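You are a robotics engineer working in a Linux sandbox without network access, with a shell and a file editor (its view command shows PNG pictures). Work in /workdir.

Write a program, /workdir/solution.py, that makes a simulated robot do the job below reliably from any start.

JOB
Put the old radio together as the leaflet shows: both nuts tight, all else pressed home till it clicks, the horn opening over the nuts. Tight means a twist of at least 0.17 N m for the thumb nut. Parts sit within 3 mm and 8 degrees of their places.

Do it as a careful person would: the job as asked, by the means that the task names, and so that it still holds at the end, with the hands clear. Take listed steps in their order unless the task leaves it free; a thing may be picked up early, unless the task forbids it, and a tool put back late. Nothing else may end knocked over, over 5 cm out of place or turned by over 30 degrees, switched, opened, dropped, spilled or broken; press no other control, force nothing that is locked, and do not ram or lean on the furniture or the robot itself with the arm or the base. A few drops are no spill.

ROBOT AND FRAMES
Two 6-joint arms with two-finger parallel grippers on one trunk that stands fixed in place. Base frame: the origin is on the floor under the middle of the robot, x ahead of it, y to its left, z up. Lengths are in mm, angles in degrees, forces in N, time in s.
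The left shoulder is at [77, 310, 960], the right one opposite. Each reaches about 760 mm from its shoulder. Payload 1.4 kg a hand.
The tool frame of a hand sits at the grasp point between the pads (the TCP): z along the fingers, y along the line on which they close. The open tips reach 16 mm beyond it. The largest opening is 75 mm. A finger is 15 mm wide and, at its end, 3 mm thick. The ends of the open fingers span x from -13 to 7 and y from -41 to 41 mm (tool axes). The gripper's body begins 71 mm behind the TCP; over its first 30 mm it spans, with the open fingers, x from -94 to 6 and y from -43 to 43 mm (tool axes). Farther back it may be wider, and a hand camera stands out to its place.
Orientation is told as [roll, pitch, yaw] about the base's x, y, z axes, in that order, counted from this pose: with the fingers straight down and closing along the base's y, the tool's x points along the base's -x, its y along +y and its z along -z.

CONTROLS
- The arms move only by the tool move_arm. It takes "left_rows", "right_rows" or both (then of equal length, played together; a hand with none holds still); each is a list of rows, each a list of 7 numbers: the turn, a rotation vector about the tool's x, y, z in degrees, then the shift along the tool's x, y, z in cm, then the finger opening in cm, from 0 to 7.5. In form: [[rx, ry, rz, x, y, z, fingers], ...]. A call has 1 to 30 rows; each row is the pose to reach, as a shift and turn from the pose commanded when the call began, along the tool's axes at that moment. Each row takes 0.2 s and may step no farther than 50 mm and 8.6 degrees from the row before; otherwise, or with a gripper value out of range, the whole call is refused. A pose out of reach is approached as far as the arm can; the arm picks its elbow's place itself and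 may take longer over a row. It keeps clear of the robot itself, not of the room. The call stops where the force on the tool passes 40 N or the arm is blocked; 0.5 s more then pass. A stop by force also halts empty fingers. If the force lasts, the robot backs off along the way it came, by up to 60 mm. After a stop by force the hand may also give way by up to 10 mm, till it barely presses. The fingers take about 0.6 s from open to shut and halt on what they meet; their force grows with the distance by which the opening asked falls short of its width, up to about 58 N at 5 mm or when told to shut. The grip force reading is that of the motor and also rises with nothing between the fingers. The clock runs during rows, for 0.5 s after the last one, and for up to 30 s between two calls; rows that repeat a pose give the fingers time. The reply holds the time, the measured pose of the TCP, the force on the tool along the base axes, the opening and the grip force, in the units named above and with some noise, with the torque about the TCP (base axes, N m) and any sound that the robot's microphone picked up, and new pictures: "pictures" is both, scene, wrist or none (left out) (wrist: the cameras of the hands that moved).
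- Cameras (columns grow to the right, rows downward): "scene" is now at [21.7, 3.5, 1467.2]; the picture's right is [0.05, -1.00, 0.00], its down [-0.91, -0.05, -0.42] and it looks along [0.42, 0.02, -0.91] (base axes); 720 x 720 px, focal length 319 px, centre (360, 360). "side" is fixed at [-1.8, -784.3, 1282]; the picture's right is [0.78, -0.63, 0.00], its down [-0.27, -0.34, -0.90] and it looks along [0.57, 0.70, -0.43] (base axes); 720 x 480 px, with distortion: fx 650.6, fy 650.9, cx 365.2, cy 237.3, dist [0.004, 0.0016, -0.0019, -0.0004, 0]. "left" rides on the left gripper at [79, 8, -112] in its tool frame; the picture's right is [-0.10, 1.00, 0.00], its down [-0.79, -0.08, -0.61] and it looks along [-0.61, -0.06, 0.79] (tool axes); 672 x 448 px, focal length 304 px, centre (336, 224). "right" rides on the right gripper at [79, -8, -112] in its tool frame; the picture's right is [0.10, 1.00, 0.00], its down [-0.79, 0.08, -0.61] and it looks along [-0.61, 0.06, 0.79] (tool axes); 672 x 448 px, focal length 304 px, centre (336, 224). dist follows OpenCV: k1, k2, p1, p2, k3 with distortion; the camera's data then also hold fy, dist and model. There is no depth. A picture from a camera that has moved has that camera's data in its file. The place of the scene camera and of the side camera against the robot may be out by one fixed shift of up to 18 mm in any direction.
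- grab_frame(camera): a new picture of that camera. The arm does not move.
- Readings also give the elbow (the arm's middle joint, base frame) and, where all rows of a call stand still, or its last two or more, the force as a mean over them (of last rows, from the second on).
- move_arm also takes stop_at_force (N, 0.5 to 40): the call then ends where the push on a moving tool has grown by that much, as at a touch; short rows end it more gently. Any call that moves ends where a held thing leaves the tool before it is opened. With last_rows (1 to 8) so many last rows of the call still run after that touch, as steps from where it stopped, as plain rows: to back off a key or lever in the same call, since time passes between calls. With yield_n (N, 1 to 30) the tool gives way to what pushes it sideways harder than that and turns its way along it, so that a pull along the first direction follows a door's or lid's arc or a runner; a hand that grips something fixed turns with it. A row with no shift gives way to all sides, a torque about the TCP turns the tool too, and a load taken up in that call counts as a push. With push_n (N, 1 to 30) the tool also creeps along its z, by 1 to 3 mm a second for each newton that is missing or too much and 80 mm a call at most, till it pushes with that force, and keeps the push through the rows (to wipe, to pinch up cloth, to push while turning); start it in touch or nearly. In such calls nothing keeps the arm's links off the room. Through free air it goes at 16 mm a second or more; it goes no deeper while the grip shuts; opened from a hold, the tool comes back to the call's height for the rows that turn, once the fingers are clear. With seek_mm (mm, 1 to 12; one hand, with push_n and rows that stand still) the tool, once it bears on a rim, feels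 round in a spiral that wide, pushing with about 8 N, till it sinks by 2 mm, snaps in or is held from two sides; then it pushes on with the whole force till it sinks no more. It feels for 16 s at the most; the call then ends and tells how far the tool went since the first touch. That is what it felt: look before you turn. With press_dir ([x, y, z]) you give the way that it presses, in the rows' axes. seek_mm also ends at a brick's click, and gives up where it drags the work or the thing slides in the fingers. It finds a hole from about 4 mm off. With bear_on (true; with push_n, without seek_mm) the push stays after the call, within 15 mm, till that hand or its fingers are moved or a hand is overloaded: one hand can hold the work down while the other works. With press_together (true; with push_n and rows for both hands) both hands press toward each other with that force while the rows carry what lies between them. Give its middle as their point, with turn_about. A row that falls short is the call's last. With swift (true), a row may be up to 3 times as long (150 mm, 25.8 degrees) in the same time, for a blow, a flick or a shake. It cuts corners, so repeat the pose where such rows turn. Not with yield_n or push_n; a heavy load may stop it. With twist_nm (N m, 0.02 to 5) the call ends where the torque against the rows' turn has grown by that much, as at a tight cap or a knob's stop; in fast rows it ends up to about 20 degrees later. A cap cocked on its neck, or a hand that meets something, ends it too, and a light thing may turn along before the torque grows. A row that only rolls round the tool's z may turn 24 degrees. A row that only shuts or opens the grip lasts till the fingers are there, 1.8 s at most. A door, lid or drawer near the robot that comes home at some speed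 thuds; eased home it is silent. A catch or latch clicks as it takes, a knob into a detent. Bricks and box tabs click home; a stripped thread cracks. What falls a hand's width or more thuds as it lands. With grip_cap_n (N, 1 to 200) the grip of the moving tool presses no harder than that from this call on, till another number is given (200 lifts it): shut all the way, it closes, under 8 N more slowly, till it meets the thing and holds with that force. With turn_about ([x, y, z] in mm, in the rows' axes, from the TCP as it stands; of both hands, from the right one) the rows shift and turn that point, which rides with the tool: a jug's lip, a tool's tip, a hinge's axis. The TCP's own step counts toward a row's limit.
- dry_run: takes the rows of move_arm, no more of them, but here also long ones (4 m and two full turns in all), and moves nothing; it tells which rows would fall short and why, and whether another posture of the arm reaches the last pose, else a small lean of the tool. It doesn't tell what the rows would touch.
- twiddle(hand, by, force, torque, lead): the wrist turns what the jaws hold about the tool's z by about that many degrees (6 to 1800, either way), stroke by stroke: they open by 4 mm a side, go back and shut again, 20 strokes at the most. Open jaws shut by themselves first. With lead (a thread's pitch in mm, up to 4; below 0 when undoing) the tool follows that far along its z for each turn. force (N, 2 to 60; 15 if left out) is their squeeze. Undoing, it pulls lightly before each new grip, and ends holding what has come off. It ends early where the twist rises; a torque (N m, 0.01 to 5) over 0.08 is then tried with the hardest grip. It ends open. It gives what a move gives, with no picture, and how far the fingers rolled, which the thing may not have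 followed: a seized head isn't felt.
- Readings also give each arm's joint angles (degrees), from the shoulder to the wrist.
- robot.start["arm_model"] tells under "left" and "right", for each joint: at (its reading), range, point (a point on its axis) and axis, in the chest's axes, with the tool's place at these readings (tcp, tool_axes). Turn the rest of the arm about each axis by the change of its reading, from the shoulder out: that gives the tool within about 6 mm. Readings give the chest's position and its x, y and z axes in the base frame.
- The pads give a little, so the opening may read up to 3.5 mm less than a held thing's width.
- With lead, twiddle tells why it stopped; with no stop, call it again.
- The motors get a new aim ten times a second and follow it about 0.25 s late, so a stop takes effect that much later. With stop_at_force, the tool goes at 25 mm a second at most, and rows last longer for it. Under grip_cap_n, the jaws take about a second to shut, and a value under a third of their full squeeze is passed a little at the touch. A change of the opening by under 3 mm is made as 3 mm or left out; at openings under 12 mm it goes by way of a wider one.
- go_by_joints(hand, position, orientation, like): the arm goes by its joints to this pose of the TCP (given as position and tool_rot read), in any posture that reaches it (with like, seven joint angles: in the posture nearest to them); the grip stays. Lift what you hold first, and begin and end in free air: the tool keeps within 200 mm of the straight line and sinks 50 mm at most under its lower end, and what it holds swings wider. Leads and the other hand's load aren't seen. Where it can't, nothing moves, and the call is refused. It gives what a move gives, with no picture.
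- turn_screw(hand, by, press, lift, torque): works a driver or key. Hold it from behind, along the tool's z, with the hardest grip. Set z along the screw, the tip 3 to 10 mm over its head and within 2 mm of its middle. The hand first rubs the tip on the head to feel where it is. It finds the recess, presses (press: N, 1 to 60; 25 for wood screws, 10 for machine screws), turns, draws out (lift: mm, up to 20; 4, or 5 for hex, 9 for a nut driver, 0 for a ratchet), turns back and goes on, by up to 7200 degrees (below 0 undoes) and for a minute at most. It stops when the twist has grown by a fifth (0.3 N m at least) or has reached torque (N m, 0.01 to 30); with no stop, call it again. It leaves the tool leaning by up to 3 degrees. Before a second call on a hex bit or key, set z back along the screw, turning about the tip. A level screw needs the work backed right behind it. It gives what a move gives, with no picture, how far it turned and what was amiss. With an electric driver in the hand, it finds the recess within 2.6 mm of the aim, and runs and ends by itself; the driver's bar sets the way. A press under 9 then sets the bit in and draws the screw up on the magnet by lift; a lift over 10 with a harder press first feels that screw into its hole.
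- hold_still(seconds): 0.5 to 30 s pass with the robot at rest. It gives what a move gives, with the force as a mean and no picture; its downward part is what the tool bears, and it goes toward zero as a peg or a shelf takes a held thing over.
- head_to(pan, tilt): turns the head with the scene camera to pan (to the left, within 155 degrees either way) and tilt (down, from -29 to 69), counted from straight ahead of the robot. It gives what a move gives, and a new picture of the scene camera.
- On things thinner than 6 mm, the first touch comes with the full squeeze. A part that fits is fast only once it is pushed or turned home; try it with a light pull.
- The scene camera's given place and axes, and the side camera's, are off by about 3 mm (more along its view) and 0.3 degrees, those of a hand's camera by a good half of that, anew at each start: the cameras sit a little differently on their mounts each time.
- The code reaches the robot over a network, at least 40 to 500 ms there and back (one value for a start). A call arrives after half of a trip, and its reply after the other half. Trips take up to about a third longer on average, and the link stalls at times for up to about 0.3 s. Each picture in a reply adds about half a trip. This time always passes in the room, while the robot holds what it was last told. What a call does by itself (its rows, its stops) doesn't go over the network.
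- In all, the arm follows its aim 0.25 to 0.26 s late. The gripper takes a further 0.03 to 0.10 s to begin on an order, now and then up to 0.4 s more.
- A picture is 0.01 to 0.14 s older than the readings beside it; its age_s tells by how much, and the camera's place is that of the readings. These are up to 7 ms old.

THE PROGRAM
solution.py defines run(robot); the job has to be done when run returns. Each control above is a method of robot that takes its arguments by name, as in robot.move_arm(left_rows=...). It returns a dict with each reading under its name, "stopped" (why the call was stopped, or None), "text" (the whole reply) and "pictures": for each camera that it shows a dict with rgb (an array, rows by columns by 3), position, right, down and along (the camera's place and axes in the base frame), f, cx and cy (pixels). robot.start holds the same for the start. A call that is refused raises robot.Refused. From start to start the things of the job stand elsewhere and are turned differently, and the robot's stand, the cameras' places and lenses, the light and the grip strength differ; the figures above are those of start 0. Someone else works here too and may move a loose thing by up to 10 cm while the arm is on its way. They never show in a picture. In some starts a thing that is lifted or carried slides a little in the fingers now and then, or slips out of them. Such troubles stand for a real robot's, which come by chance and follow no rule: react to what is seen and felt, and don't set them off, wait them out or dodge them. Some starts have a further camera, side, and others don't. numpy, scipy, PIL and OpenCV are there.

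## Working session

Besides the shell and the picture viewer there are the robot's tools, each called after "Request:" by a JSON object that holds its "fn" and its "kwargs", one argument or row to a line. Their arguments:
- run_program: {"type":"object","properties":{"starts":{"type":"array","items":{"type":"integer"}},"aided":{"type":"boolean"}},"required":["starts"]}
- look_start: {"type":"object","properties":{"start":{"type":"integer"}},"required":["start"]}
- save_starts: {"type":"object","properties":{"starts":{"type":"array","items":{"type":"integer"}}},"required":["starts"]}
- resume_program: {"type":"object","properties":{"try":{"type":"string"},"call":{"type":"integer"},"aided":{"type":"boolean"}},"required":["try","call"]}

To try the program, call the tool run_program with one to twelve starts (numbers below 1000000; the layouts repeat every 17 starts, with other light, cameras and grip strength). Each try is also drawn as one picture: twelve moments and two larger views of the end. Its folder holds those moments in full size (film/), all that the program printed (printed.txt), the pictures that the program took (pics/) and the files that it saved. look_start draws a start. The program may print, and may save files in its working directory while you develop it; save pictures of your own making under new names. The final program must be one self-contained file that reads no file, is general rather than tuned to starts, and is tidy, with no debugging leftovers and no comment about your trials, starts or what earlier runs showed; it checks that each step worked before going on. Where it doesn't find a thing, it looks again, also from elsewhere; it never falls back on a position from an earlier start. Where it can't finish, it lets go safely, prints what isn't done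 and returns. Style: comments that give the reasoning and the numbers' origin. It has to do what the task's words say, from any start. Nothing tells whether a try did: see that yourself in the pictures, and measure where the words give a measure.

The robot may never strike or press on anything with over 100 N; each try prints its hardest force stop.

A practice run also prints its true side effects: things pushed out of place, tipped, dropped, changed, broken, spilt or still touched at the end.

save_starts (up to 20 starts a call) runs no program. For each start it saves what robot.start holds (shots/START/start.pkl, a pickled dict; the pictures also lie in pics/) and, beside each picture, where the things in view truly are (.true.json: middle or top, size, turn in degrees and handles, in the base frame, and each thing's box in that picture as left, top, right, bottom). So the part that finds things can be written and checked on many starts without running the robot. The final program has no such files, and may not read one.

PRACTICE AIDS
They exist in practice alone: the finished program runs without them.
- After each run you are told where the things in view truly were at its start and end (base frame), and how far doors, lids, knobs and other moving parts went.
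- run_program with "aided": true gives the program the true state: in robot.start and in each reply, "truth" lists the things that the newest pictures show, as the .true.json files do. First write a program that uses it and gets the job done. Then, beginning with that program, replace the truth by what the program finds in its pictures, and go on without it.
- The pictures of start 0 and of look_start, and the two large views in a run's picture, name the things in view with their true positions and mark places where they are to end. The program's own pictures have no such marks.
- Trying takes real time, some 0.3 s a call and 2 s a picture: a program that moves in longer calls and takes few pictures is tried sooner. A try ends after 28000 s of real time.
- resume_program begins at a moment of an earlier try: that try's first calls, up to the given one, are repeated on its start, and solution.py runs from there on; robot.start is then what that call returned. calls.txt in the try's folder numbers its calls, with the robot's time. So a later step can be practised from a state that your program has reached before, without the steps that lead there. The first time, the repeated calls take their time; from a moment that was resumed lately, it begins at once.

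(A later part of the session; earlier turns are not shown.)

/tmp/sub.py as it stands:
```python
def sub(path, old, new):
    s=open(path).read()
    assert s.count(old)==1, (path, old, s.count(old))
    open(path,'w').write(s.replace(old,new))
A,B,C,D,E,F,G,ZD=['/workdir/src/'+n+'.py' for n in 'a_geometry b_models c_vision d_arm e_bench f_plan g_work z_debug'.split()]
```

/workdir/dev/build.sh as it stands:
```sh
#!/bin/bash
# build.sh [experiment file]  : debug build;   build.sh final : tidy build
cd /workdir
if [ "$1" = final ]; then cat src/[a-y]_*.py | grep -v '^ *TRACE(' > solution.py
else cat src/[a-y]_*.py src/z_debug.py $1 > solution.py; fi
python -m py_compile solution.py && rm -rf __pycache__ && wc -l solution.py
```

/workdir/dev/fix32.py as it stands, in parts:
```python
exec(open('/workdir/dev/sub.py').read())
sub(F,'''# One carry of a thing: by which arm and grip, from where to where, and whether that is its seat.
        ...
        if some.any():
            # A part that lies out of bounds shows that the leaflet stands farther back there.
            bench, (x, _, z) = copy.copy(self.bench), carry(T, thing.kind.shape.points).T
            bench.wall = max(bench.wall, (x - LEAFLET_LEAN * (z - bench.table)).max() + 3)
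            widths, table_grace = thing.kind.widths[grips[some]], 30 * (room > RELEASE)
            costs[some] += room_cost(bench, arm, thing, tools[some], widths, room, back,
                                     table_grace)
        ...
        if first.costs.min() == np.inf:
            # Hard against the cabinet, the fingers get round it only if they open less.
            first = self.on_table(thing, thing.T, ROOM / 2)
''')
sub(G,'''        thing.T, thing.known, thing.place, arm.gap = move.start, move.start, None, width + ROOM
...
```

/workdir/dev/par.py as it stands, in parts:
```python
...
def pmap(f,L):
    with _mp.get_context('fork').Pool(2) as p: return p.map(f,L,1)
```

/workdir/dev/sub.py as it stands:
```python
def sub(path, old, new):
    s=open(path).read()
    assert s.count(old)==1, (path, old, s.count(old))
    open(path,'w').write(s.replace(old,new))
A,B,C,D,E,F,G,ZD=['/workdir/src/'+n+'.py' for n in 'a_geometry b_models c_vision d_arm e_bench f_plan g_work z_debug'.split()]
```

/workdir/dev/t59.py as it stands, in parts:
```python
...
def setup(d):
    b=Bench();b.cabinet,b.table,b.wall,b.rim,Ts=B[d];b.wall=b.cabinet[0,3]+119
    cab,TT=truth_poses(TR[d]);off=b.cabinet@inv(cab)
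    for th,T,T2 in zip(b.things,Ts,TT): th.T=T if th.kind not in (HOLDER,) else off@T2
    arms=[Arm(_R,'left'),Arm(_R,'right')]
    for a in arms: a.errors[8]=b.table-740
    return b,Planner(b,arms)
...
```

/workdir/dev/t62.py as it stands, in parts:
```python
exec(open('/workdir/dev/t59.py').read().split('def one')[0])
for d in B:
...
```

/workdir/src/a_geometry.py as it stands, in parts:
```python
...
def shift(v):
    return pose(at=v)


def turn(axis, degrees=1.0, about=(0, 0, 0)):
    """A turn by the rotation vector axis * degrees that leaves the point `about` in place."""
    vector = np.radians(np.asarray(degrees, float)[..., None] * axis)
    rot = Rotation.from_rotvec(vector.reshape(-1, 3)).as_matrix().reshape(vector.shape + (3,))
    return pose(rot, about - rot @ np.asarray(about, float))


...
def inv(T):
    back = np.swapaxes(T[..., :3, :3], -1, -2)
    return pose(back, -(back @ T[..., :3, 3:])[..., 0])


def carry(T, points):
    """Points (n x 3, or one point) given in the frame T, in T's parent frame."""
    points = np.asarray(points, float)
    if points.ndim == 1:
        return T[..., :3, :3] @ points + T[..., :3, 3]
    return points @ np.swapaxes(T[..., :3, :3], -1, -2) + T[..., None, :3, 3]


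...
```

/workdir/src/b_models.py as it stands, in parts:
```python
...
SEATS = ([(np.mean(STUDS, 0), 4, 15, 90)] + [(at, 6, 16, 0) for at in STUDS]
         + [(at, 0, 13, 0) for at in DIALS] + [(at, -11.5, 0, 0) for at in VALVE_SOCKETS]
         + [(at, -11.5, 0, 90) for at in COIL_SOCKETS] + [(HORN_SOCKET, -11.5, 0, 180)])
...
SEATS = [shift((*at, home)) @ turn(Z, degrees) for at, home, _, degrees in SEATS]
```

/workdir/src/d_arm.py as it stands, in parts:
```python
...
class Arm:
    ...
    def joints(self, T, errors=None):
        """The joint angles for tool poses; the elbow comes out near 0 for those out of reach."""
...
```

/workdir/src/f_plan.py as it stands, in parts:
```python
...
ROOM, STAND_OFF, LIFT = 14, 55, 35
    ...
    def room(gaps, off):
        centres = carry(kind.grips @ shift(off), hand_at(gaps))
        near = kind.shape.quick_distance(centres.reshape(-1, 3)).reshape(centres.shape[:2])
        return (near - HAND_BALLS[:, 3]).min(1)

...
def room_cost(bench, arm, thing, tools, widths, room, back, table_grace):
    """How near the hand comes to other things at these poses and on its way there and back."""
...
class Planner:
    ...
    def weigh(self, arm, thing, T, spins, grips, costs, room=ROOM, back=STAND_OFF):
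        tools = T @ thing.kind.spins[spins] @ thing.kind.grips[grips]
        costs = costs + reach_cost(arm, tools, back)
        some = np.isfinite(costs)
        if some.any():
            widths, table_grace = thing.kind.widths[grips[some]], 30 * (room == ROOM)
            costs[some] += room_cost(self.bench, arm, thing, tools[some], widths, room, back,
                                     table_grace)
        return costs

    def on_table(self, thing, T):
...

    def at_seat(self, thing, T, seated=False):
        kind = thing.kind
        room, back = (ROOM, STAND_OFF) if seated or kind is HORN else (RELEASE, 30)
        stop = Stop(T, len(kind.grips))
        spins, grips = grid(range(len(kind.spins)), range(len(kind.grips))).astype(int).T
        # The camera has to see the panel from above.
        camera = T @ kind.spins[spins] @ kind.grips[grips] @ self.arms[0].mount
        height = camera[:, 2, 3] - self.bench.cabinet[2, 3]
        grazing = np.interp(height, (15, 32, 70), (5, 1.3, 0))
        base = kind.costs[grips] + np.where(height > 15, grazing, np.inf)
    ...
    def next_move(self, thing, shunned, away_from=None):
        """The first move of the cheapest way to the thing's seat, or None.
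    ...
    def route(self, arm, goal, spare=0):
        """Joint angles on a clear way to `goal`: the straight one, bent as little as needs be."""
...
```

```bash
cd /workdir && cat > dev/fix32b.py <<'EOF'
exec(open('/workdir/dev/sub.py').read())
sub(F,'''            # A part that lies out of bounds shows that the leaflet stands farther back there.
            bench, (x, _, z) = copy.copy(self.bench), carry(T, thing.kind.shape.points).T
            bench.wall = max(bench.wall, (x - LEAFLET_LEAN * (z - bench.table)).max() + 3)
''','')
sub(F,'''room_cost(bench, arm, thing, tools[some], widths''','''room_cost(self.bench, arm, thing, tools[some], widths''')
sub(F,'''    def at_seat(self, thing, T, seated=False):
''','''    def in_corner(self, thing):
        """The stop for a part that lies hard against the cabinet or the leaflet."""
        # Where the part lies the leaflet does not, and fingers that open less need less room.
        bench, (x, _, z) = copy.copy(self.bench), carry(thing.T, thing.kind.shape.points).T
        bench.wall = max(bench.wall, (x - LEAFLET_LEAN * (z - bench.table)).max() + 3)
        return Planner(bench, self.arms).on_table(thing, thing.T, ROOM / 2)

    def at_seat(self, thing, T, seated=False):
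''')
sub(F,'''            # Hard against the cabinet, the fingers get round it only if they open less.
            first = self.on_table(thing, thing.T, ROOM / 2)
''','''            first = self.in_corner(thing)
''')
EOF
python dev/fix32b.py && diff -r src_031 src; cat > dev/t63.py <<'EOF'
"""a valve along the wall, whole plan and route"""
exec(open('/workdir/dev/t59.py').read().split('def one')[0])
def one(a):
  L,y=a
  d=[d for d in B if int(d[-2:])%17==L][0];b,P=setup(d)
  for th,seat in zip(b.things[:5],SEATS): th.T=None;th.place=seat
  for th in b.things[6:]: th.T=None
  th=b.things[5];w0=b.wall;s='L%d\n'%L
  for yaw in (90,-90,75):
        row=[]
        for gap in (-20,-12,-5,0,8):
            T=shift((0,b.cabinet[1,3]+y,b.table))@turn(Z,yaw)@th.kind.rests[0]
            T=shift((w0-gap-carry(T,th.kind.shape.points)[:,0].max())*X)@T;th.T=T
            m=P.next_move(th,0)
            if m is None: row.append('%d:NONE'%gap);continue
            arm=m.arm;G=th.kind.grips[m.grip];r=''
            for a in P.arms: a.q=a.parked.copy();a.held=None
            arm.gap=th.kind.widths[m.grip]+m.room
            try:
                P.route(arm,arm.joints(m.start@G@shift(-STAND_OFF*Z)))
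                arm.q=arm.joints(shift(LIFT*Z)@m.start@G);arm.held=th;arm.grip=inv(G);arm.gap=0;th.T=None
                P.route(arm,arm.joints(shift(LIFT*Z)@m.end@G));r='ok'
            except Exception as e: r=repr(e)
            arm.held=None
            row.append('%d:room%.0f w%.0f z%.0f %s %s'%(gap,m.room,th.kind.widths[m.grip],G[2,3],'final' if m.final else 'relay',r))
        s+='   yaw %d '%yaw+' | '.join(row)+'\n'
  print(s,end='',flush=True)
pmap(one,[(6,300),(4,330),(2,300)])
EOF
time python dev/t63.py
```

```text
diff -r src_031/e_bench.py src/e_bench.py
6a7,10
> # The leaflet leans back by 16 degrees: so many mm for each mm of height.
> LEAFLET_LEAN = 0.28
> 
> 
79,80c83,84
<         # The leaflet leans back by 16 degrees; the robot's own stand ends at about x = 130.
<         near = np.minimum.reduce([z + table_grace, 0.96 * (self.wall + 0.28 * z - x),
---
>         # The robot's own stand ends at about x = 130.
>         near = np.minimum.reduce([z + table_grace, 0.96 * (self.wall + LEAFLET_LEAN * z - x),
diff -r src_031/f_plan.py src/f_plan.py
17,18c17,19
< # One carry of a thing: by which arm and grip, from where to where, and whether that is its seat.
< Move = namedtuple("Move", "thing arm grip start end final")
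---
> # One carry of a thing: by which arm and grip, from where to where, whether that is its seat, and
> # how much wider than the thing the fingers open to take it.
> Move = namedtuple("Move", "thing arm grip start end final room")
96,97c97,98
<     def __init__(self, T, grip_count):
<         self.T, self.checked = T, False
---
>     def __init__(self, T, grip_count, room=ROOM):
>         self.T, self.room, self.checked = T, room, False
110c111
<     def weigh(self, arm, thing, T, spins, grips, costs, room=ROOM, back=STAND_OFF):
---
>     def weigh(self, arm, thing, T, spins, grips, costs, room, back=STAND_OFF):
115c116
<             widths, table_grace = thing.kind.widths[grips[some]], 30 * (room == ROOM)
---
>             widths, table_grace = thing.kind.widths[grips[some]], 30 * (room > RELEASE)
120c121
<     def on_table(self, thing, T):
---
>     def on_table(self, thing, T, room=ROOM):
122c123
<         stop = Stop(squared(kind, T), len(kind.grips))
---
>         stop = Stop(squared(kind, T), len(kind.grips), room)
128c129
<             stop.note(hand, spins, grips, self.weigh(arm, thing, stop.T, spins, grips, costs))
---
>             stop.note(hand, spins, grips, self.weigh(arm, thing, stop.T, spins, grips, costs, room))
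131a133,139
>     def in_corner(self, thing):
>         """The stop for a part that lies hard against the cabinet or the leaflet."""
>         # Where the part lies the leaflet does not, and fingers that open less need less room.
>         bench, (x, _, z) = copy.copy(self.bench), carry(thing.T, thing.kind.shape.points).T
>         bench.wall = max(bench.wall, (x - LEAFLET_LEAN * (z - bench.table)).max() + 3)
>         return Planner(bench, self.arms).on_table(thing, thing.T, ROOM / 2)
> 
216c224
<         return Move(thing, self.arms[hand], grip, start, end, final)
---
>         return Move(thing, self.arms[hand], grip, start, end, final, first.room)
244a253,254
>         if first.costs.min() == np.inf:
>             first = self.in_corner(thing)
diff -r src_031/g_work.py src/g_work.py
261c261
<         thing.T, thing.known, thing.place, arm.gap = move.start, move.start, None, width + ROOM
---
>         thing.T, thing.known, thing.place, arm.gap = move.start, move.start, None, width + move.room
276c276
<             arm.fingers(width + ROOM)
---
>             arm.fingers(width + move.room)multiprocessing.pool.RemoteTraceback: 
"""
Traceback (most recent call last):
  File "/workdir/dev/t63.py", line 17, in one
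    for a in P.arms: a.q=a.parked.copy();a.held=None
                     ^^^
AttributeError: property 'q' of 'Arm' object has no setter
"""

The above exception was the direct cause of the following exception:

Traceback (most recent call last):
  File "/workdir/dev/t63.py", line 28, in <module>
    pmap(one,[(6,300),(4,330),(2,300)])
    ~~~~^^^^^^^^^^^^^^^^^^^^^^^^^^^^^^^
  File "/workdir/dev/par.py", line 3, in pmap
    with _mp.get_context('fork').Pool(2) as p: return p.map(f,L,1)
                                                      ~~~~~^^^^^^^
AttributeError: property 'q' of 'Arm' object has no setter

real	0m5.347s
user	0m6.063s
sys	0m0.392s
```

```bash
cd /workdir && grep -n "property" -A3 src/d_arm.py | grep -v '^--' | head -60; sed -i 's/^def one(a):/Arm.q=property(lambda s:getattr(s,"_q",s.parked),lambda s,v:setattr(s,"_q",v))\ndef one(a):/' dev/t63.py; time python dev/t63.py
```

```text
160:    @property
161-    def q(self):
162-        """The joints' readings, by way of the tool's pose, which is given more finely."""
163-        rot = Rotation.from_euler("xyz", self.reply[self.name + "_tool_rot"], degrees=True)
167:    @property
168-    def opening(self):
169-        return self.reply[self.name + "_finger_gap"]
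170-
171:    @property
172-    def force(self):
173-        return np.array(self.reply[self.name + "_ft_force"])
174-
175:    @property
176-    def torque(self):
177-        return np.array(self.reply[self.name + "_wrist_torque"])
178-
179:    @property
180-    def away(self):
181-        return np.abs(self.q - self.parked).max() < 3
182-
183:    @property
184-    def part(self):
185-        """The held part's pose."""
186-        return self.tool() @ self.grip
188:    @property
189-    def loaded(self):
190-        """No grip is narrower than 11 mm, and the pads give by 3.5 mm at most."""
191-        return self.held is not None and self.opening > 6
286:    @property
287-    def thrust(self):
288-        """The way to push: down, or toward the horn's plug, as the horn would swivel otherwise."""
289-        return unit(self.part[:3, 3] - self.tool()[:3, 3]) if self.held.kind is HORN else -Z
298:    @property
299-    def strained(self):
300-        """The tool's pose under a push: the gears give, unread, by 7 % of the lag."""
301-        return self.tool(self.q - 0.07 * (self.command - self.q))
L4
   yaw 90 -20:room7 w22 z83 final ok | -12:room7 w22 z83 final ok | -5:room14 w22 z75 relay ok | 0:room14 w22 z83 final ok | 8:room14 w22 z77 relay ok
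   yaw -90 -20:room7 w22 z79 relay ok | -12:room7 w22 z75 relay ok | -5:room7 w22 z75 relay ok | 0:room14 w22 z79 relay ok | 8:room14 w22 z75 relay ok
   yaw 75 -20:room7 w22 z77 relay ok | -12:room7 w22 z77 relay ok | -5:room7 w22 z77 relay ok | 0:room7 w22 z77 relay ok | 8:room14 w22 z75 relay ok
L6
   yaw 90 -20:room7 w22 z83 final ok | -12:room7 w22 z83 final ok | -5:room14 w22 z75 relay ok | 0:room14 w22 z83 final ok | 8:room14 w22 z80 relay ok
   yaw -90 -20:room7 w22 z79 relay ok | -12:room7 w22 z79 relay ok | -5:room7 w22 z79 relay ok | 0:room14 w22 z75 relay ok | 8:room14 w22 z75 relay ok
   yaw 75 -20:room7 w26 z11 relay ok | -12:room7 w26 z11 relay ok | -5:room14 w26 z11 relay ok | 0:room14 w26 z11 relay ok | 8:room14 w26 z11 relay ok
L2
   yaw 90 -20:room7 w22 z80 relay ok | -12:room7 w22 z82 relay ok | -5:room14 w22 z75 relay ok | 0:room14 w22 z83 final ok | 8:room14 w22 z80 relay ok
   yaw -90 -20:room7 w22 z75 relay ok | -12:room7 w22 z75 relay ok | -5:room7 w22 z75 relay ok | 0:room14 w22 z75 relay ok | 8:room14 w22 z77 relay ok
   yaw 75 -20:room7 w26 z11 relay ok | -12:room7 w26 z11 relay ok | -5:room14 w26 z9 relay ok | 0:room14 w26 z11 relay ok | 8:room14 w26 z11 relay ok
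real	0m26.070s
user	0m36.486s
sys	0m0.587s
```

```bash
cd /workdir && dev/build.sh final && awk 'length>100' solution.py; python dev/unused.py | grep -v "global _"; grep -c TRACE solution.py; cp -r src src_032; cp solution.py solution_032.py.bak
```

```text
2714 solution.py
0
```

Request:
{"fn": "run_program", "kwargs": {
  "starts": [108,112,114,115,116,119,122,123]
}}

```text
start 108: the program ran to its end; ended at 1642 s after 681 calls; force stops 0; side effects: none; picture: runs/032_start108/film.png
truly, at the start (base frame, mm): radio cabinet middle [535.0, -40.0, 779.0], turned -90.0 degrees; brass link middle [381.0, -191.0, 749.0], turned 171.0 degrees; thumb nut middle [387.0, -47.0, 748.0], turned -85.0 degrees; thumb nut middle [368.0, -282.0, 748.0], turned -75.0 degrees; radio knob middle [431.0, -282.0, 751.0], turned -95.0 degrees; radio knob middle [406.0, -421.0, 751.0], turned 54.0 degrees; radio valve middle [618.0, 204.0, 757.0], turned 76.0 degrees; radio valve middle [404.0, 95.0, 757.0], turned 49.0 degrees; radio valve middle [333.0, 302.0, 757.0], turned -159.0 degrees; radio valve middle [347.0, 177.0, 757.0], turned -106.0 degrees; tuning coil middle [555.0, 326.0, 748.0], turned -75.0 degrees; tuning coil middle [416.0, 375.0, 748.0], turned -75.0 degrees; speaker horn middle [509.0, -380.0, 841.0], turned -89.0 degrees; coil holder middle [420.0, 245.0, 750.0], turned -90.0 degrees
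truly, at the end (base frame, mm): radio cabinet middle [535.0, -40.0, 779.0], turned -90.0 degrees; brass link middle [493.0, -158.0, 817.0], turned 89.0 degrees; thumb nut middle [493.0, -128.0, 819.0], turned -16.0 degrees; thumb nut middle [493.0, -186.0, 819.0], turned -99.0 degrees; radio knob middle [493.0, -5.0, 816.0], turned 51.0 degrees; radio knob middle [493.0, -70.0, 816.0], turned -67.0 degrees; radio valve middle [578.0, 94.0, 836.0], turned 43.0 degrees; radio valve middle [577.0, -85.0, 836.0], turned 178.0 degrees; radio valve middle [577.0, -24.0, 836.0], turned -164.0 degrees; radio valve middle [578.0, 36.0, 836.0], turned 169.0 degrees; tuning coil middle [493.0, 100.0, 831.0], turned 91.0 degrees; tuning coil middle [493.0, 52.0, 831.0], turned 89.0 degrees; speaker horn middle [581.0, -162.0, 893.0], turned -86.0 degrees; coil holder middle [420.0, 245.0, 750.0], turned -90.0 degrees
The radio is put together.

start 112: the program ran to its end; ended at 1502 s after 614 calls; force stops 0; side effects: none; picture: runs/032_start112/film.png
truly, at the start (base frame, mm): radio cabinet middle [535.0, 10.0, 779.0], turned -90.0 degrees; brass link middle [415.0, -233.0, 749.0], turned -28.0 degrees; thumb nut middle [413.0, -324.0, 748.0], turned 61.0 degrees; thumb nut middle [348.0, -403.0, 748.0], turned 20.0 degrees; radio knob middle [526.0, -380.0, 751.0], turned 167.0 degrees; radio knob middle [339.0, -320.0, 751.0], turned -80.0 degrees; radio valve middle [588.0, 376.0, 757.0], turned 38.0 degrees; radio valve middle [379.0, -18.0, 757.0], turned 81.0 degrees; radio valve middle [599.0, 271.0, 757.0], turned 52.0 degrees; radio valve middle [435.0, 439.0, 757.0], turned 100.0 degrees; tuning coil middle [393.0, 157.0, 748.0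], turned 154.0 degrees; tuning coil middle [489.0, 301.0, 748.0], turned -90.0 degrees; speaker horn middle [580.0, -263.0, 789.0], turned -90.0 degrees; coil holder middle [420.0, 295.0, 750.0], turned -90.0 degrees
truly, at the end (base frame, mm): radio cabinet middle [534.0, 10.0, 779.0], turned -90.0 degrees; brass link middle [492.0, -107.0, 817.0], turned -91.0 degrees; thumb nut middle [491.0, -136.0, 819.0], turned 152.0 degrees; thumb nut middle [491.0, -78.0, 819.0], turned 175.0 degrees; radio knob middle [492.0, 45.0, 816.0], turned 122.0 degrees; radio knob middle [492.0, -20.0, 816.0], turned 65.0 degrees; radio valve middle [577.0, 144.0, 836.0], turned 105.0 degrees; radio valve middle [576.0, -36.0, 836.0], turned -91.0 degrees; radio valve middle [577.0, 25.0, 836.0], turned 174.0 degrees; radio valve middle [577.0, 85.0, 836.0], turned -167.0 degrees; tuning coil middle [493.0, 150.0, 831.0], turned 89.0 degrees; tuning coil middle [493.0, 102.0, 831.0], turned 89.0 degrees; speaker horn middle [579.0, -112.0, 893.0], turned -89.0 degrees; coil holder middle [420.0, 295.0, 750.0], turned -90.0 degrees
The radio is put together.

start 114: the program ran to its end; ended at 1453 s after 685 calls; force stops 1, the hardest at 40 N; side effects: none; picture: runs/032_start114/film.png
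truly, at the start (base frame, mm): radio cabinet middle [535.0, -90.0, 779.0], turned -90.0 degrees; brass link middle [499.0, -493.0, 749.0], turned -144.0 degrees; thumb nut middle [358.0, -284.0, 748.0], turned -96.0 degrees; thumb nut middle [421.0, -337.0, 748.0], turned -7.0 degrees; radio knob middle [353.0, -456.0, 751.0], turned 60.0 degrees; radio knob middle [368.0, -111.0, 751.0], turned 51.0 degrees; radio valve middle [510.0, 175.0, 757.0], turned 54.0 degrees; radio valve middle [595.0, 134.0, 757.0], turned -68.0 degrees; radio valve middle [379.0, 2.0, 757.0], turned -135.0 degrees; radio valve middle [572.0, 354.0, 757.0], turned 48.0 degrees; tuning coil middle [387.0, -199.0, 748.0], turned -108.0 degrees; tuning coil middle [414.0, 307.0, 748.0], turned 71.0 degrees; speaker horn middle [517.0, -374.0, 789.0], turned -86.0 degrees; coil holder middle [420.0, 195.0, 750.0], turned -90.0 degrees
truly, at the end (base frame, mm): radio cabinet middle [535.0, -90.0, 779.0], turned -90.0 degrees; brass link middle [492.0, -207.0, 817.0], turned -91.0 degrees; thumb nut middle [492.0, -178.0, 819.0], turned -86.0 degrees; thumb nut middle [492.0, -236.0, 819.0], turned 95.0 degrees; radio knob middle [493.0, -55.0, 816.0], turned -121.0 degrees; radio knob middle [493.0, -120.0, 816.0], turned 7.0 degrees; radio valve middle [577.0, 45.0, 836.0], turned 89.0 degrees; radio valve middle [578.0, -15.0, 836.0], turned 172.0 degrees; radio valve middle [578.0, -75.0, 836.0], turned -173.0 degrees; radio valve middle [576.0, -135.0, 836.0], turned 130.0 degrees; tuning coil middle [493.0, 50.0, 831.0], turned 90.0 degrees; tuning coil middle [493.0, 2.0, 831.0], turned 89.0 degrees; speaker horn middle [580.0, -212.0, 893.0], turned -87.0 degrees
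The radio is put together.

start 115: the program ran to its end; ended at 1504 s after 666 calls; force stops 0; side effects: none; picture: runs/032_start115/film.png
truly, at the start (base frame, mm): radio cabinet middle [529.0, 109.0, 779.0], turned -90.0 degrees; brass link middle [361.0, -57.0, 749.0], turned 165.0 degrees; thumb nut middle [386.0, 90.0, 748.0], turned 114.0 degrees; thumb nut middle [454.0, -198.0, 748.0], turned -126.0 degrees; radio knob middle [602.0, -138.0, 751.0], turned 25.0 degrees; radio knob middle [522.0, -182.0, 751.0], turned -17.0 degrees; radio valve middle [524.0, 370.0, 757.0], turned -20.0 degrees; radio valve middle [351.0, 161.0, 757.0], turned -17.0 degrees; radio valve middle [523.0, 462.0, 757.0], turned 91.0 degrees; radio valve middle [457.0, 498.0, 757.0], turned 0.0 degrees; tuning coil middle [589.0, 533.0, 748.0], turned -103.0 degrees; tuning coil middle [340.0, 381.0, 748.0], turned 50.0 degrees; speaker horn middle [480.0, -324.0, 789.0], turned -95.0 degrees; coil holder middle [420.0, 395.0, 750.0], turned -90.0 degrees
truly, at the end (base frame, mm): radio cabinet middle [529.0, 109.0, 779.0], turned -91.0 degrees; brass link middle [485.0, -8.0, 817.0], turned -91.0 degrees; thumb nut middle [486.0, 22.0, 819.0], turned 142.0 degrees; thumb nut middle [485.0, -36.0, 819.0], turned -122.0 degrees; radio knob middle [487.0, 145.0, 816.0], turned 67.0 degrees; radio knob middle [487.0, 80.0, 816.0], turned 47.0 degrees; radio valve middle [572.0, 244.0, 836.0], turned 104.0 degrees; radio valve middle [571.0, 184.0, 836.0], turned -163.0 degrees; radio valve middle [572.0, 124.0, 836.0], turned -167.0 degrees; radio valve middle [571.0, 64.0, 836.0], turned -160.0 degrees; tuning coil middle [488.0, 250.0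, 831.0], turned 89.0 degrees; tuning coil middle [488.0, 202.0, 831.0], turned 89.0 degrees; speaker horn middle [573.0, -13.0, 893.0], turned -89.0 degrees; coil holder middle [420.0, 395.0, 750.0], turned -90.0 degrees
The radio is put together.

start 116: the program ran to its end; ended at 1402 s after 636 calls; force stops 0; side effects: none; picture: runs/032_start116/film.png
truly, at the start (base frame, mm): radio cabinet middle [535.0, 60.0, 779.0], turned -90.0 degrees; brass link middle [466.0, -184.0, 749.0], turned -38.0 degrees; thumb nut middle [375.0, -333.0, 748.0], turned 59.0 degrees; thumb nut middle [361.0, 0.0, 748.0], turned 175.0 degrees; radio knob middle [368.0, 91.0, 751.0], turned -123.0 degrees; radio knob middle [363.0, -108.0, 751.0], turned 122.0 degrees; radio valve middle [607.0, 350.0, 756.0], turned -15.0 degrees; radio valve middle [488.0, 470.0, 757.0], turned 90.0 degrees; radio valve middle [367.0, 208.0, 757.0], turned -129.0 degrees; radio valve middle [600.0, 276.0, 756.0], turned -58.0 degrees; tuning coil middle [322.0, 324.0, 748.0], turned 76.0 degrees; tuning coil middle [517.0, 388.0, 748.0], turned 1.0 degrees; speaker horn middle [532.0, -257.0, 789.0], turned 27.0 degrees; coil holder middle [434.0, 338.0, 750.0], turned -78.0 degrees
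truly, at the end (base frame, mm): radio cabinet middle [534.0, 60.0, 779.0], turned -90.0 degrees; brass link middle [492.0, -57.0, 817.0], turned -91.0 degrees; thumb nut middle [492.0, -28.0, 819.0], turned 59.0 degrees; thumb nut middle [492.0, -86.0, 819.0], turned -164.0 degrees; radio knob middle [493.0, 95.0, 816.0], turned -119.0 degrees; radio knob middle [492.0, 30.0, 816.0], turned 140.0 degrees; radio valve middle [577.0, 194.0, 836.0], turned 81.0 degrees; radio valve middle [577.0, 135.0, 836.0], turned -165.0 degrees; radio valve middle [578.0, 75.0, 836.0], turned -166.0 degrees; radio valve middle [575.0, 16.0, 836.0], turned -122.0 degrees; tuning coil middle [493.0, 200.0, 831.0], turned 90.0 degrees; tuning coil middle [493.0, 152.0, 831.0], turned 89.0 degrees; speaker horn middle [580.0, -63.0, 893.0], turned -91.0 degrees; coil holder middle [434.0, 338.0, 750.0], turned -77.0 degrees
The radio is put together.

start 119: the program ran to its end; ended at 1532 s after 689 calls; force stops 0; side effects: none; picture: runs/032_start119/film.png
truly, at the start (base frame, mm): radio cabinet middle [585.0, -40.0, 779.0], turned -90.0 degrees; brass link middle [391.0, -93.0, 749.0], turned -123.0 degrees; thumb nut middle [465.0, -296.0, 748.0], turned -105.0 degrees; thumb nut middle [455.0, -129.0, 748.0], turned 172.0 degrees; radio knob middle [400.0, -244.0, 751.0], turned 43.0 degrees; radio knob middle [491.0, -396.0, 751.0], turned 81.0 degrees; radio valve middle [426.0, 37.0, 757.0], turned 109.0 degrees; radio valve middle [632.0, 289.0, 757.0], turned -32.0 degrees; radio valve middle [557.0, 378.0, 757.0], turned 47.0 degrees; radio valve middle [466.0, 395.0, 757.0], turned 8.0 degrees; tuning coil middle [643.0, 210.0,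 748.0], turned 50.0 degrees; tuning coil middle [432.0, 139.0, 748.0], turned -152.0 degrees; speaker horn middle [619.0, -394.0, 789.0], turned 13.0 degrees; coil holder middle [470.0, 245.0, 750.0], turned -90.0 degrees
truly, at the end (base frame, mm): radio cabinet middle [585.0, -40.0, 779.0], turned -90.0 degrees; brass link middle [542.0, -158.0, 817.0], turned -90.0 degrees; thumb nut middle [542.0, -186.0, 819.0], turned -92.0 degrees; thumb nut middle [542.0, -128.0, 819.0], turned 170.0 degrees; radio knob middle [543.0, -5.0, 816.0], turned 107.0 degrees; radio knob middle [542.0, -70.0, 816.0], turned 169.0 degrees; radio valve middle [628.0, 94.0, 836.0], turned 118.0 degrees; radio valve middle [627.0, -85.0, 836.0], turned 155.0 degrees; radio valve middle [628.0, -26.0, 836.0], turned 180.0 degrees; radio valve middle [627.0, 35.0, 836.0], turned 167.0 degrees; tuning coil middle [543.0, 100.0, 831.0], turned 90.0 degrees; tuning coil middle [543.0, 52.0, 831.0], turned 90.0 degrees; speaker horn middle [630.0, -162.0, 893.0], turned -88.0 degrees
The radio is put together.

start 122: the program ran to its end; ended at 1665 s after 704 calls; force stops 0; side effects: none; picture: runs/032_start122/film.png
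truly, at the start (base frame, mm): radio cabinet middle [536.0, -20.0, 779.0], turned -90.0 degrees; brass link middle [448.0, -253.0, 749.0], turned 37.0 degrees; thumb nut middle [381.0, -201.0, 748.0], turned -16.0 degrees; thumb nut middle [452.0, -355.0, 748.0], turned 131.0 degrees; radio knob middle [371.0, -67.0, 751.0], turned -130.0 degrees; radio knob middle [379.0, -287.0, 751.0], turned -81.0 degrees; radio valve middle [570.0, 262.0, 757.0], turned 27.0 degrees; radio valve middle [515.0, 448.0, 757.0], turned 11.0 degrees; radio valve middle [395.0, 144.0, 757.0], turned 96.0 degrees; radio valve middle [316.0, 277.0, 757.0], turned 48.0 degrees; tuning coil middle [492.0, 365.0, 748.0], turned 143.0 degrees; tuning coil middle [489.0, 262.0, 748.0], turned 139.0 degrees; speaker horn middle [555.0, -338.0, 841.0], turned -97.0 degrees; coil holder middle [420.0, 295.0, 750.0], turned -90.0 degrees
truly, at the end (base frame, mm): radio cabinet middle [536.0, -20.0, 779.0], turned -91.0 degrees; brass link middle [492.0, -138.0, 817.0], turned 89.0 degrees; thumb nut middle [492.0, -166.0, 819.0], turned -24.0 degrees; thumb nut middle [493.0, -108.0, 819.0], turned -158.0 degrees; radio knob middle [494.0, 15.0, 816.0], turned -39.0 degrees; radio knob middle [493.0, -50.0, 816.0], turned -82.0 degrees; radio valve middle [579.0, 114.0, 836.0], turned 85.0 degrees; radio valve middle [577.0, -65.0, 836.0], turned 164.0 degrees; radio valve middle [579.0, -5.0, 836.0], turned 179.0 degrees; radio valve middle [579.0, 55.0, 836.0], turned -137.0 degrees; tuning coil middle [495.0, 120.0, 831.0], turned 89.0 degrees; tuning coil middle [494.0, 72.0, 831.0], turned 90.0 degrees; speaker horn middle [580.0, -142.0, 893.0], turned -90.0 degrees; coil holder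 middle [420.0, 295.0, 750.0], turned -90.0 degrees
The radio is put together.

start 123: the program ran to its end; ended at 1484 s after 692 calls; force stops 0; side effects: none; picture: runs/032_start123/film.png
truly, at the start (base frame, mm): radio cabinet middle [585.0, -90.0, 779.0], turned -90.0 degrees; brass link middle [425.0, -307.0, 749.0], turned 144.0 degrees; thumb nut middle [417.0, -423.0, 748.0], turned -55.0 degrees; thumb nut middle [386.0, -191.0, 748.0], turned -179.0 degrees; radio knob middle [414.0, -116.0, 751.0], turned -60.0 degrees; radio knob middle [475.0, -408.0, 751.0], turned -8.0 degrees; radio valve middle [522.0, 365.0, 757.0], turned 131.0 degrees; radio valve middle [648.0, 212.0, 757.0], turned -61.0 degrees; radio valve middle [641.0, 303.0, 757.0], turned 4.0 degrees; radio valve middle [430.0, 73.0, 757.0], turned -137.0 degrees; tuning coil middle [402.0, 211.0, 748.0], turned 65.0 degrees; tuning coil middle [418.0, -5.0, 748.0], turned -135.0 degrees; speaker horn middle [621.0, -399.0, 789.0], turned -74.0 degrees; coil holder middle [470.0, 195.0, 750.0], turned -90.0 degrees
truly, at the end (base frame, mm): radio cabinet middle [584.0, -90.0, 779.0], turned -90.0 degrees; brass link middle [542.0, -208.0, 817.0], turned 90.0 degrees; thumb nut middle [542.0, -178.0, 819.0], turned 50.0 degrees; thumb nut middle [542.0, -236.0, 819.0], turned 166.0 degrees; radio knob middle [543.0, -55.0, 816.0], turned -30.0 degrees; radio knob middle [542.0, -120.0, 816.0], turned 23.0 degrees; radio valve middle [627.0, 44.0, 836.0], turned 89.0 degrees; radio valve middle [627.0, -135.0, 836.0], turned 171.0 degrees; radio valve middle [627.0, -75.0, 836.0], turned 165.0 degrees; radio valve middle [627.0, -15.0, 836.0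], turned -175.0 degrees; tuning coil middle [543.0, 50.0, 831.0], turned 90.0 degrees; tuning coil middle [543.0, 2.0, 831.0], turned 90.0 degrees; speaker horn middle [630.0, -212.0, 893.0], turned -90.0 degrees
The radio is put together.
```

```bash
cd /workdir; cat dev/ends.py; tail -2 dev/ends.txt; for s in 108 112 114 115 116 119 122 123; do echo "== $s"; cat runs/032_start$s/printed.txt | head -12; grep -n -i "thud\|crack\|stopped\|left the" runs/032_start$s/calls.txt | cut -c1-200 | head -5; done; head -5 runs/032_start114/calls.txt
```

```text
import numpy as np,sys
S=np.array([(-42,-117.4,817),(-42,-88.4,819),(-42,-146.4,819),(-42,35,816),(-42,-30,816),(42,135,836),(42,75,836),(42,15,836),(42,-45,836),(-42,140,831),(-42,92,831),(45,-122.3,893)])
allowed=[[0],[1,2],[1,2],[3],[4],[5],[6,8],[7],[6,8],[9],[10],[11]]
for l in open('/workdir/dev/ends.txt'):
    h,r=l.split('|');n,x,y,yaw=map(float,h.split());P=[list(map(float,p.split())) for p in r.split(';')]
    best=None
    for dy in np.linspace(-.5,.5,11):
        a=np.radians(yaw+90+dy);R=np.array([[np.cos(a),np.sin(a)],[-np.sin(a),np.cos(a)]])
        L=np.array([[*(R@(np.array(p[:2])-(x,y))),p[2]] for p in P])
        D=np.array([min((L[i]-S[k] for k in allowed[i]),key=np.linalg.norm) for i in range(12)])
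        D[:,:2]-=np.clip(np.median(D[:,:2],0),-.5,.5)
        d=np.linalg.norm(D,axis=1)
        if best is None or d.sum()<best.sum(): best=d
    ang=[(P[i][3]-yaw+90)%180-90 for i in(0,9,10)]+[(P[11][3]-yaw+180)%360-180]
    print(int(n),np.round(best,1),'max %.1f'%best.max(),'turn',ang)
120 535 -40 -90 | 492 -158 817 90; 492 -186 819; 492 -128 819; 493 -5 816; 493 -70 816; 577 94 836; 576 -85 836; 578 -25 836; 577 35 836; 493 100 831 90; 493 52 831 -90; 580 -162 893 -89
121 533 35 88 | 579 151 817 88; 578 121 819; 579 179 819; 574 -2 816; 576 63 816; 487 -99 836; 492 80 836; 490 20 836; 488 -40 836; 571 -106 831 -92; 572 -59 831 -91; 491 158 893 87
== 108
The radio is put together.
== 112
The radio is put together.
== 114
The radio is put together.
== 115
The radio is put together.
== 116
The radio is put together.
== 119
The radio is put together.
== 122
The radio is put together.
== 123
The radio is put together.
1 3.4 s move_arm
2 6.8 s move_arm
3 7.9 s head_to
4 20.7 s move_arm
5 20.8 s grab_frame
```

View /workdir/runs/032_start108/film.png

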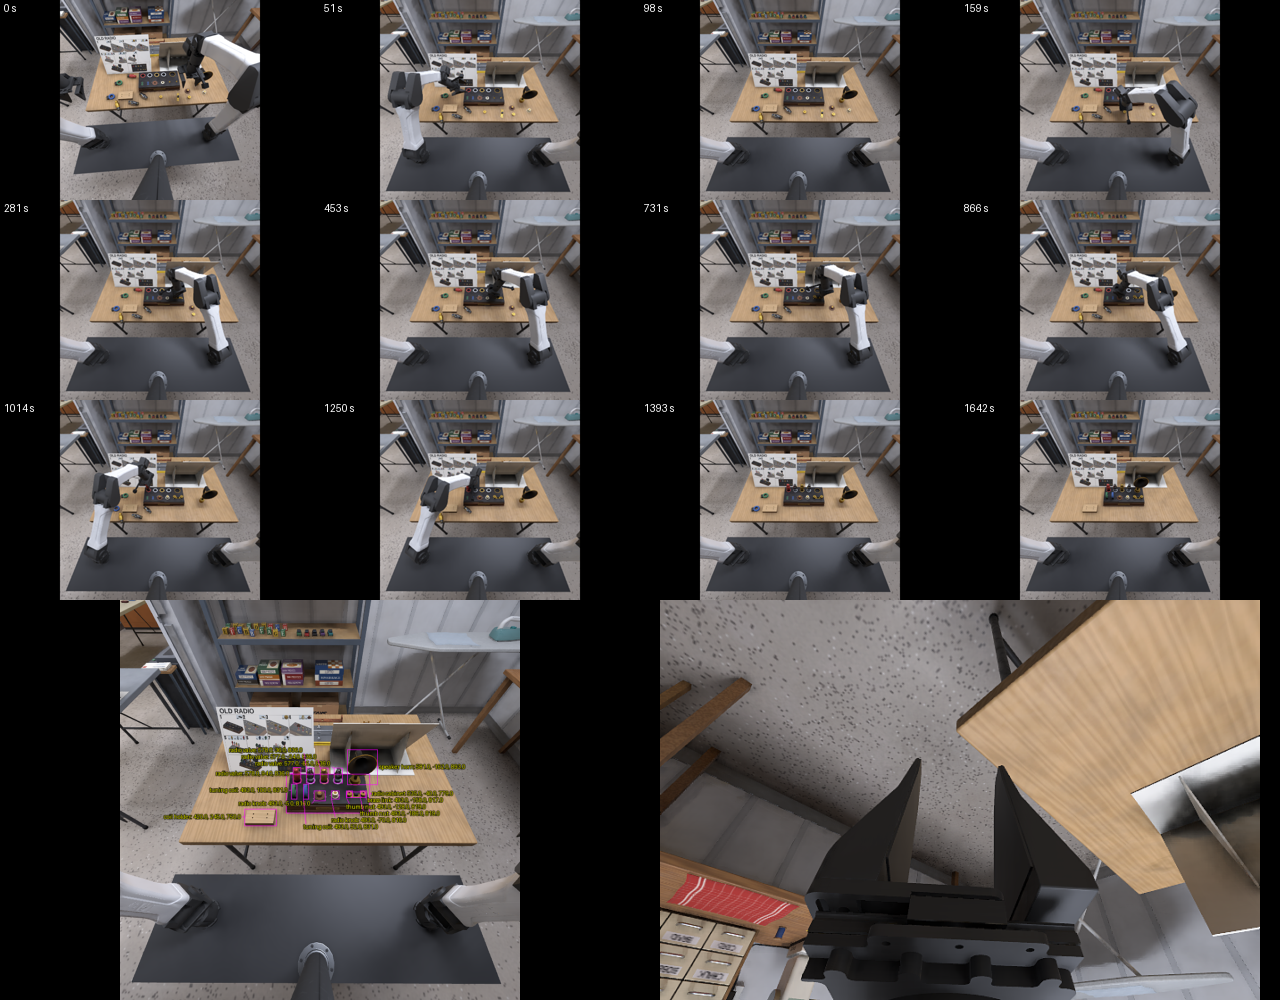

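```bash
cd /workdir && cp dev/ends.txt dev/ends_031.txt && cat > dev/ends.txt <<'EOF'
108 535 -40 -90 | 493 -158 817 89; 493 -128 819; 493 -186 819; 493 -5 816; 493 -70 816; 578 94 836; 577 -85 836; 577 -24 836; 578 36 836; 493 100 831 91; 493 52 831 89; 581 -162 893 -86
112 534 10 -90 | 492 -107 817 -91; 491 -136 819; 491 -78 819; 492 45 816; 492 -20 816; 577 144 836; 576 -36 836; 577 25 836; 577 85 836; 493 150 831 89; 493 102 831 89; 579 -112 893 -89
114 535 -90 -90 | 492 -207 817 -91; 492 -178 819; 492 -236 819; 493 -55 816; 493 -120 816; 577 45 836; 578 -15 836; 578 -75 836; 576 -135 836; 493 50 831 90; 493 2 831 89; 580 -212 893 -87
115 529 109 -91 | 485 -8 817 -91; 486 22 819; 485 -36 819; 487 145 816; 487 80 816; 572 244 836; 571 184 836; 572 124 836; 571 64 836; 488 250 831 89; 488 202 831 89; 573 -13 893 -89
116 534 60 -90 | 492 -57 817 -91; 492 -28 819; 492 -86 819; 493 95 816; 492 30 816; 577 194 836; 577 135 836; 578 75 836; 575 16 836; 493 200 831 90; 493 152 831 89; 580 -63 893 -91
119 585 -40 -90 | 542 -158 817 -90; 542 -186 819; 542 -128 819; 543 -5 816; 542 -70 816; 628 94 836; 627 -85 836; 628 -26 836; 627 35 836; 543 100 831 90; 543 52 831 90; 630 -162 893 -88
122 536 -20 -91 | 492 -138 817 89; 492 -166 819; 493 -108 819; 494 15 816; 493 -50 816; 579 114 836; 577 -65 836; 579 -5 836; 579 55 836; 495 120 831 89; 494 72 831 90; 580 -142 893 -90
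123 584 -90 -90 | 542 -208 817 90; 542 -178 819; 542 -236 819; 543 -55 816; 542 -120 816; 627 44 836; 627 -135 836; 627 -75 836; 627 -15 836; 543 50 831 90; 543 2 831 90; 630 -212 893 -90
EOF
python dev/ends.py; ls runs/032_start114; grep -v "move_arm$\|grab_frame$" runs/032_start114/calls.txt | head; cmp solution.py solution_032.py.bak
```

```text
108 [0.6 0.4 0.4 0.  0.  1.4 0.  1.  1.4 0.  0.  1. ] max 1.4 turn [-1.0, 1.0, -1.0, 4.0]
112 [0.6 0.3 0.7 0.5 0.2 0.6 0.6 0.7 0.4 0.3 0.2 0.9] max 0.9 turn [-1.0, -1.0, -1.0, 1.0]
114 [0.2 0.3 0.1 0.4 0.6 0.1 1.1 1.3 0.4 0.3 0.3 0.9] max 1.3 turn [-1.0, 0.0, -1.0, 3.0]
115 [0.9 0.5 0.7 0.2 0.5 0.1 0.5 1.1 0.6 0.1 0.4 0.3] max 1.1 turn [0.0, 0.0, 0.0, 2.0]
116 [0.3 0.3 0.3 0.4 0.4 0.9 0.3 1.5 1.8 0.1 0.2 1.1] max 1.8 turn [-1.0, 0.0, -1.0, -1.0]
119 [0.7 0.4 0.6 0.2 0.6 1.1 0.5 1.4 0.3 0.2 0.  0.9] max 1.4 turn [0.0, 0.0, 0.0, 2.0]
122 [1.1 0.5 0.2 0.2 0.5 0.5 0.6 1.3 0.8 0.2 0.6 0.9] max 1.3 turn [0.0, 0.0, 1.0, 1.0]
123 [0.8 0.3 0.3 0.4 0.4 0.9 0.7 0.5 0.3 0.1 0.2 1. ] max 1.0 turn [0.0, 0.0, 0.0, 0.0]
calls.txt
film
film.png
pics
printed.txt
solution.py
3 7.9 s head_to
```

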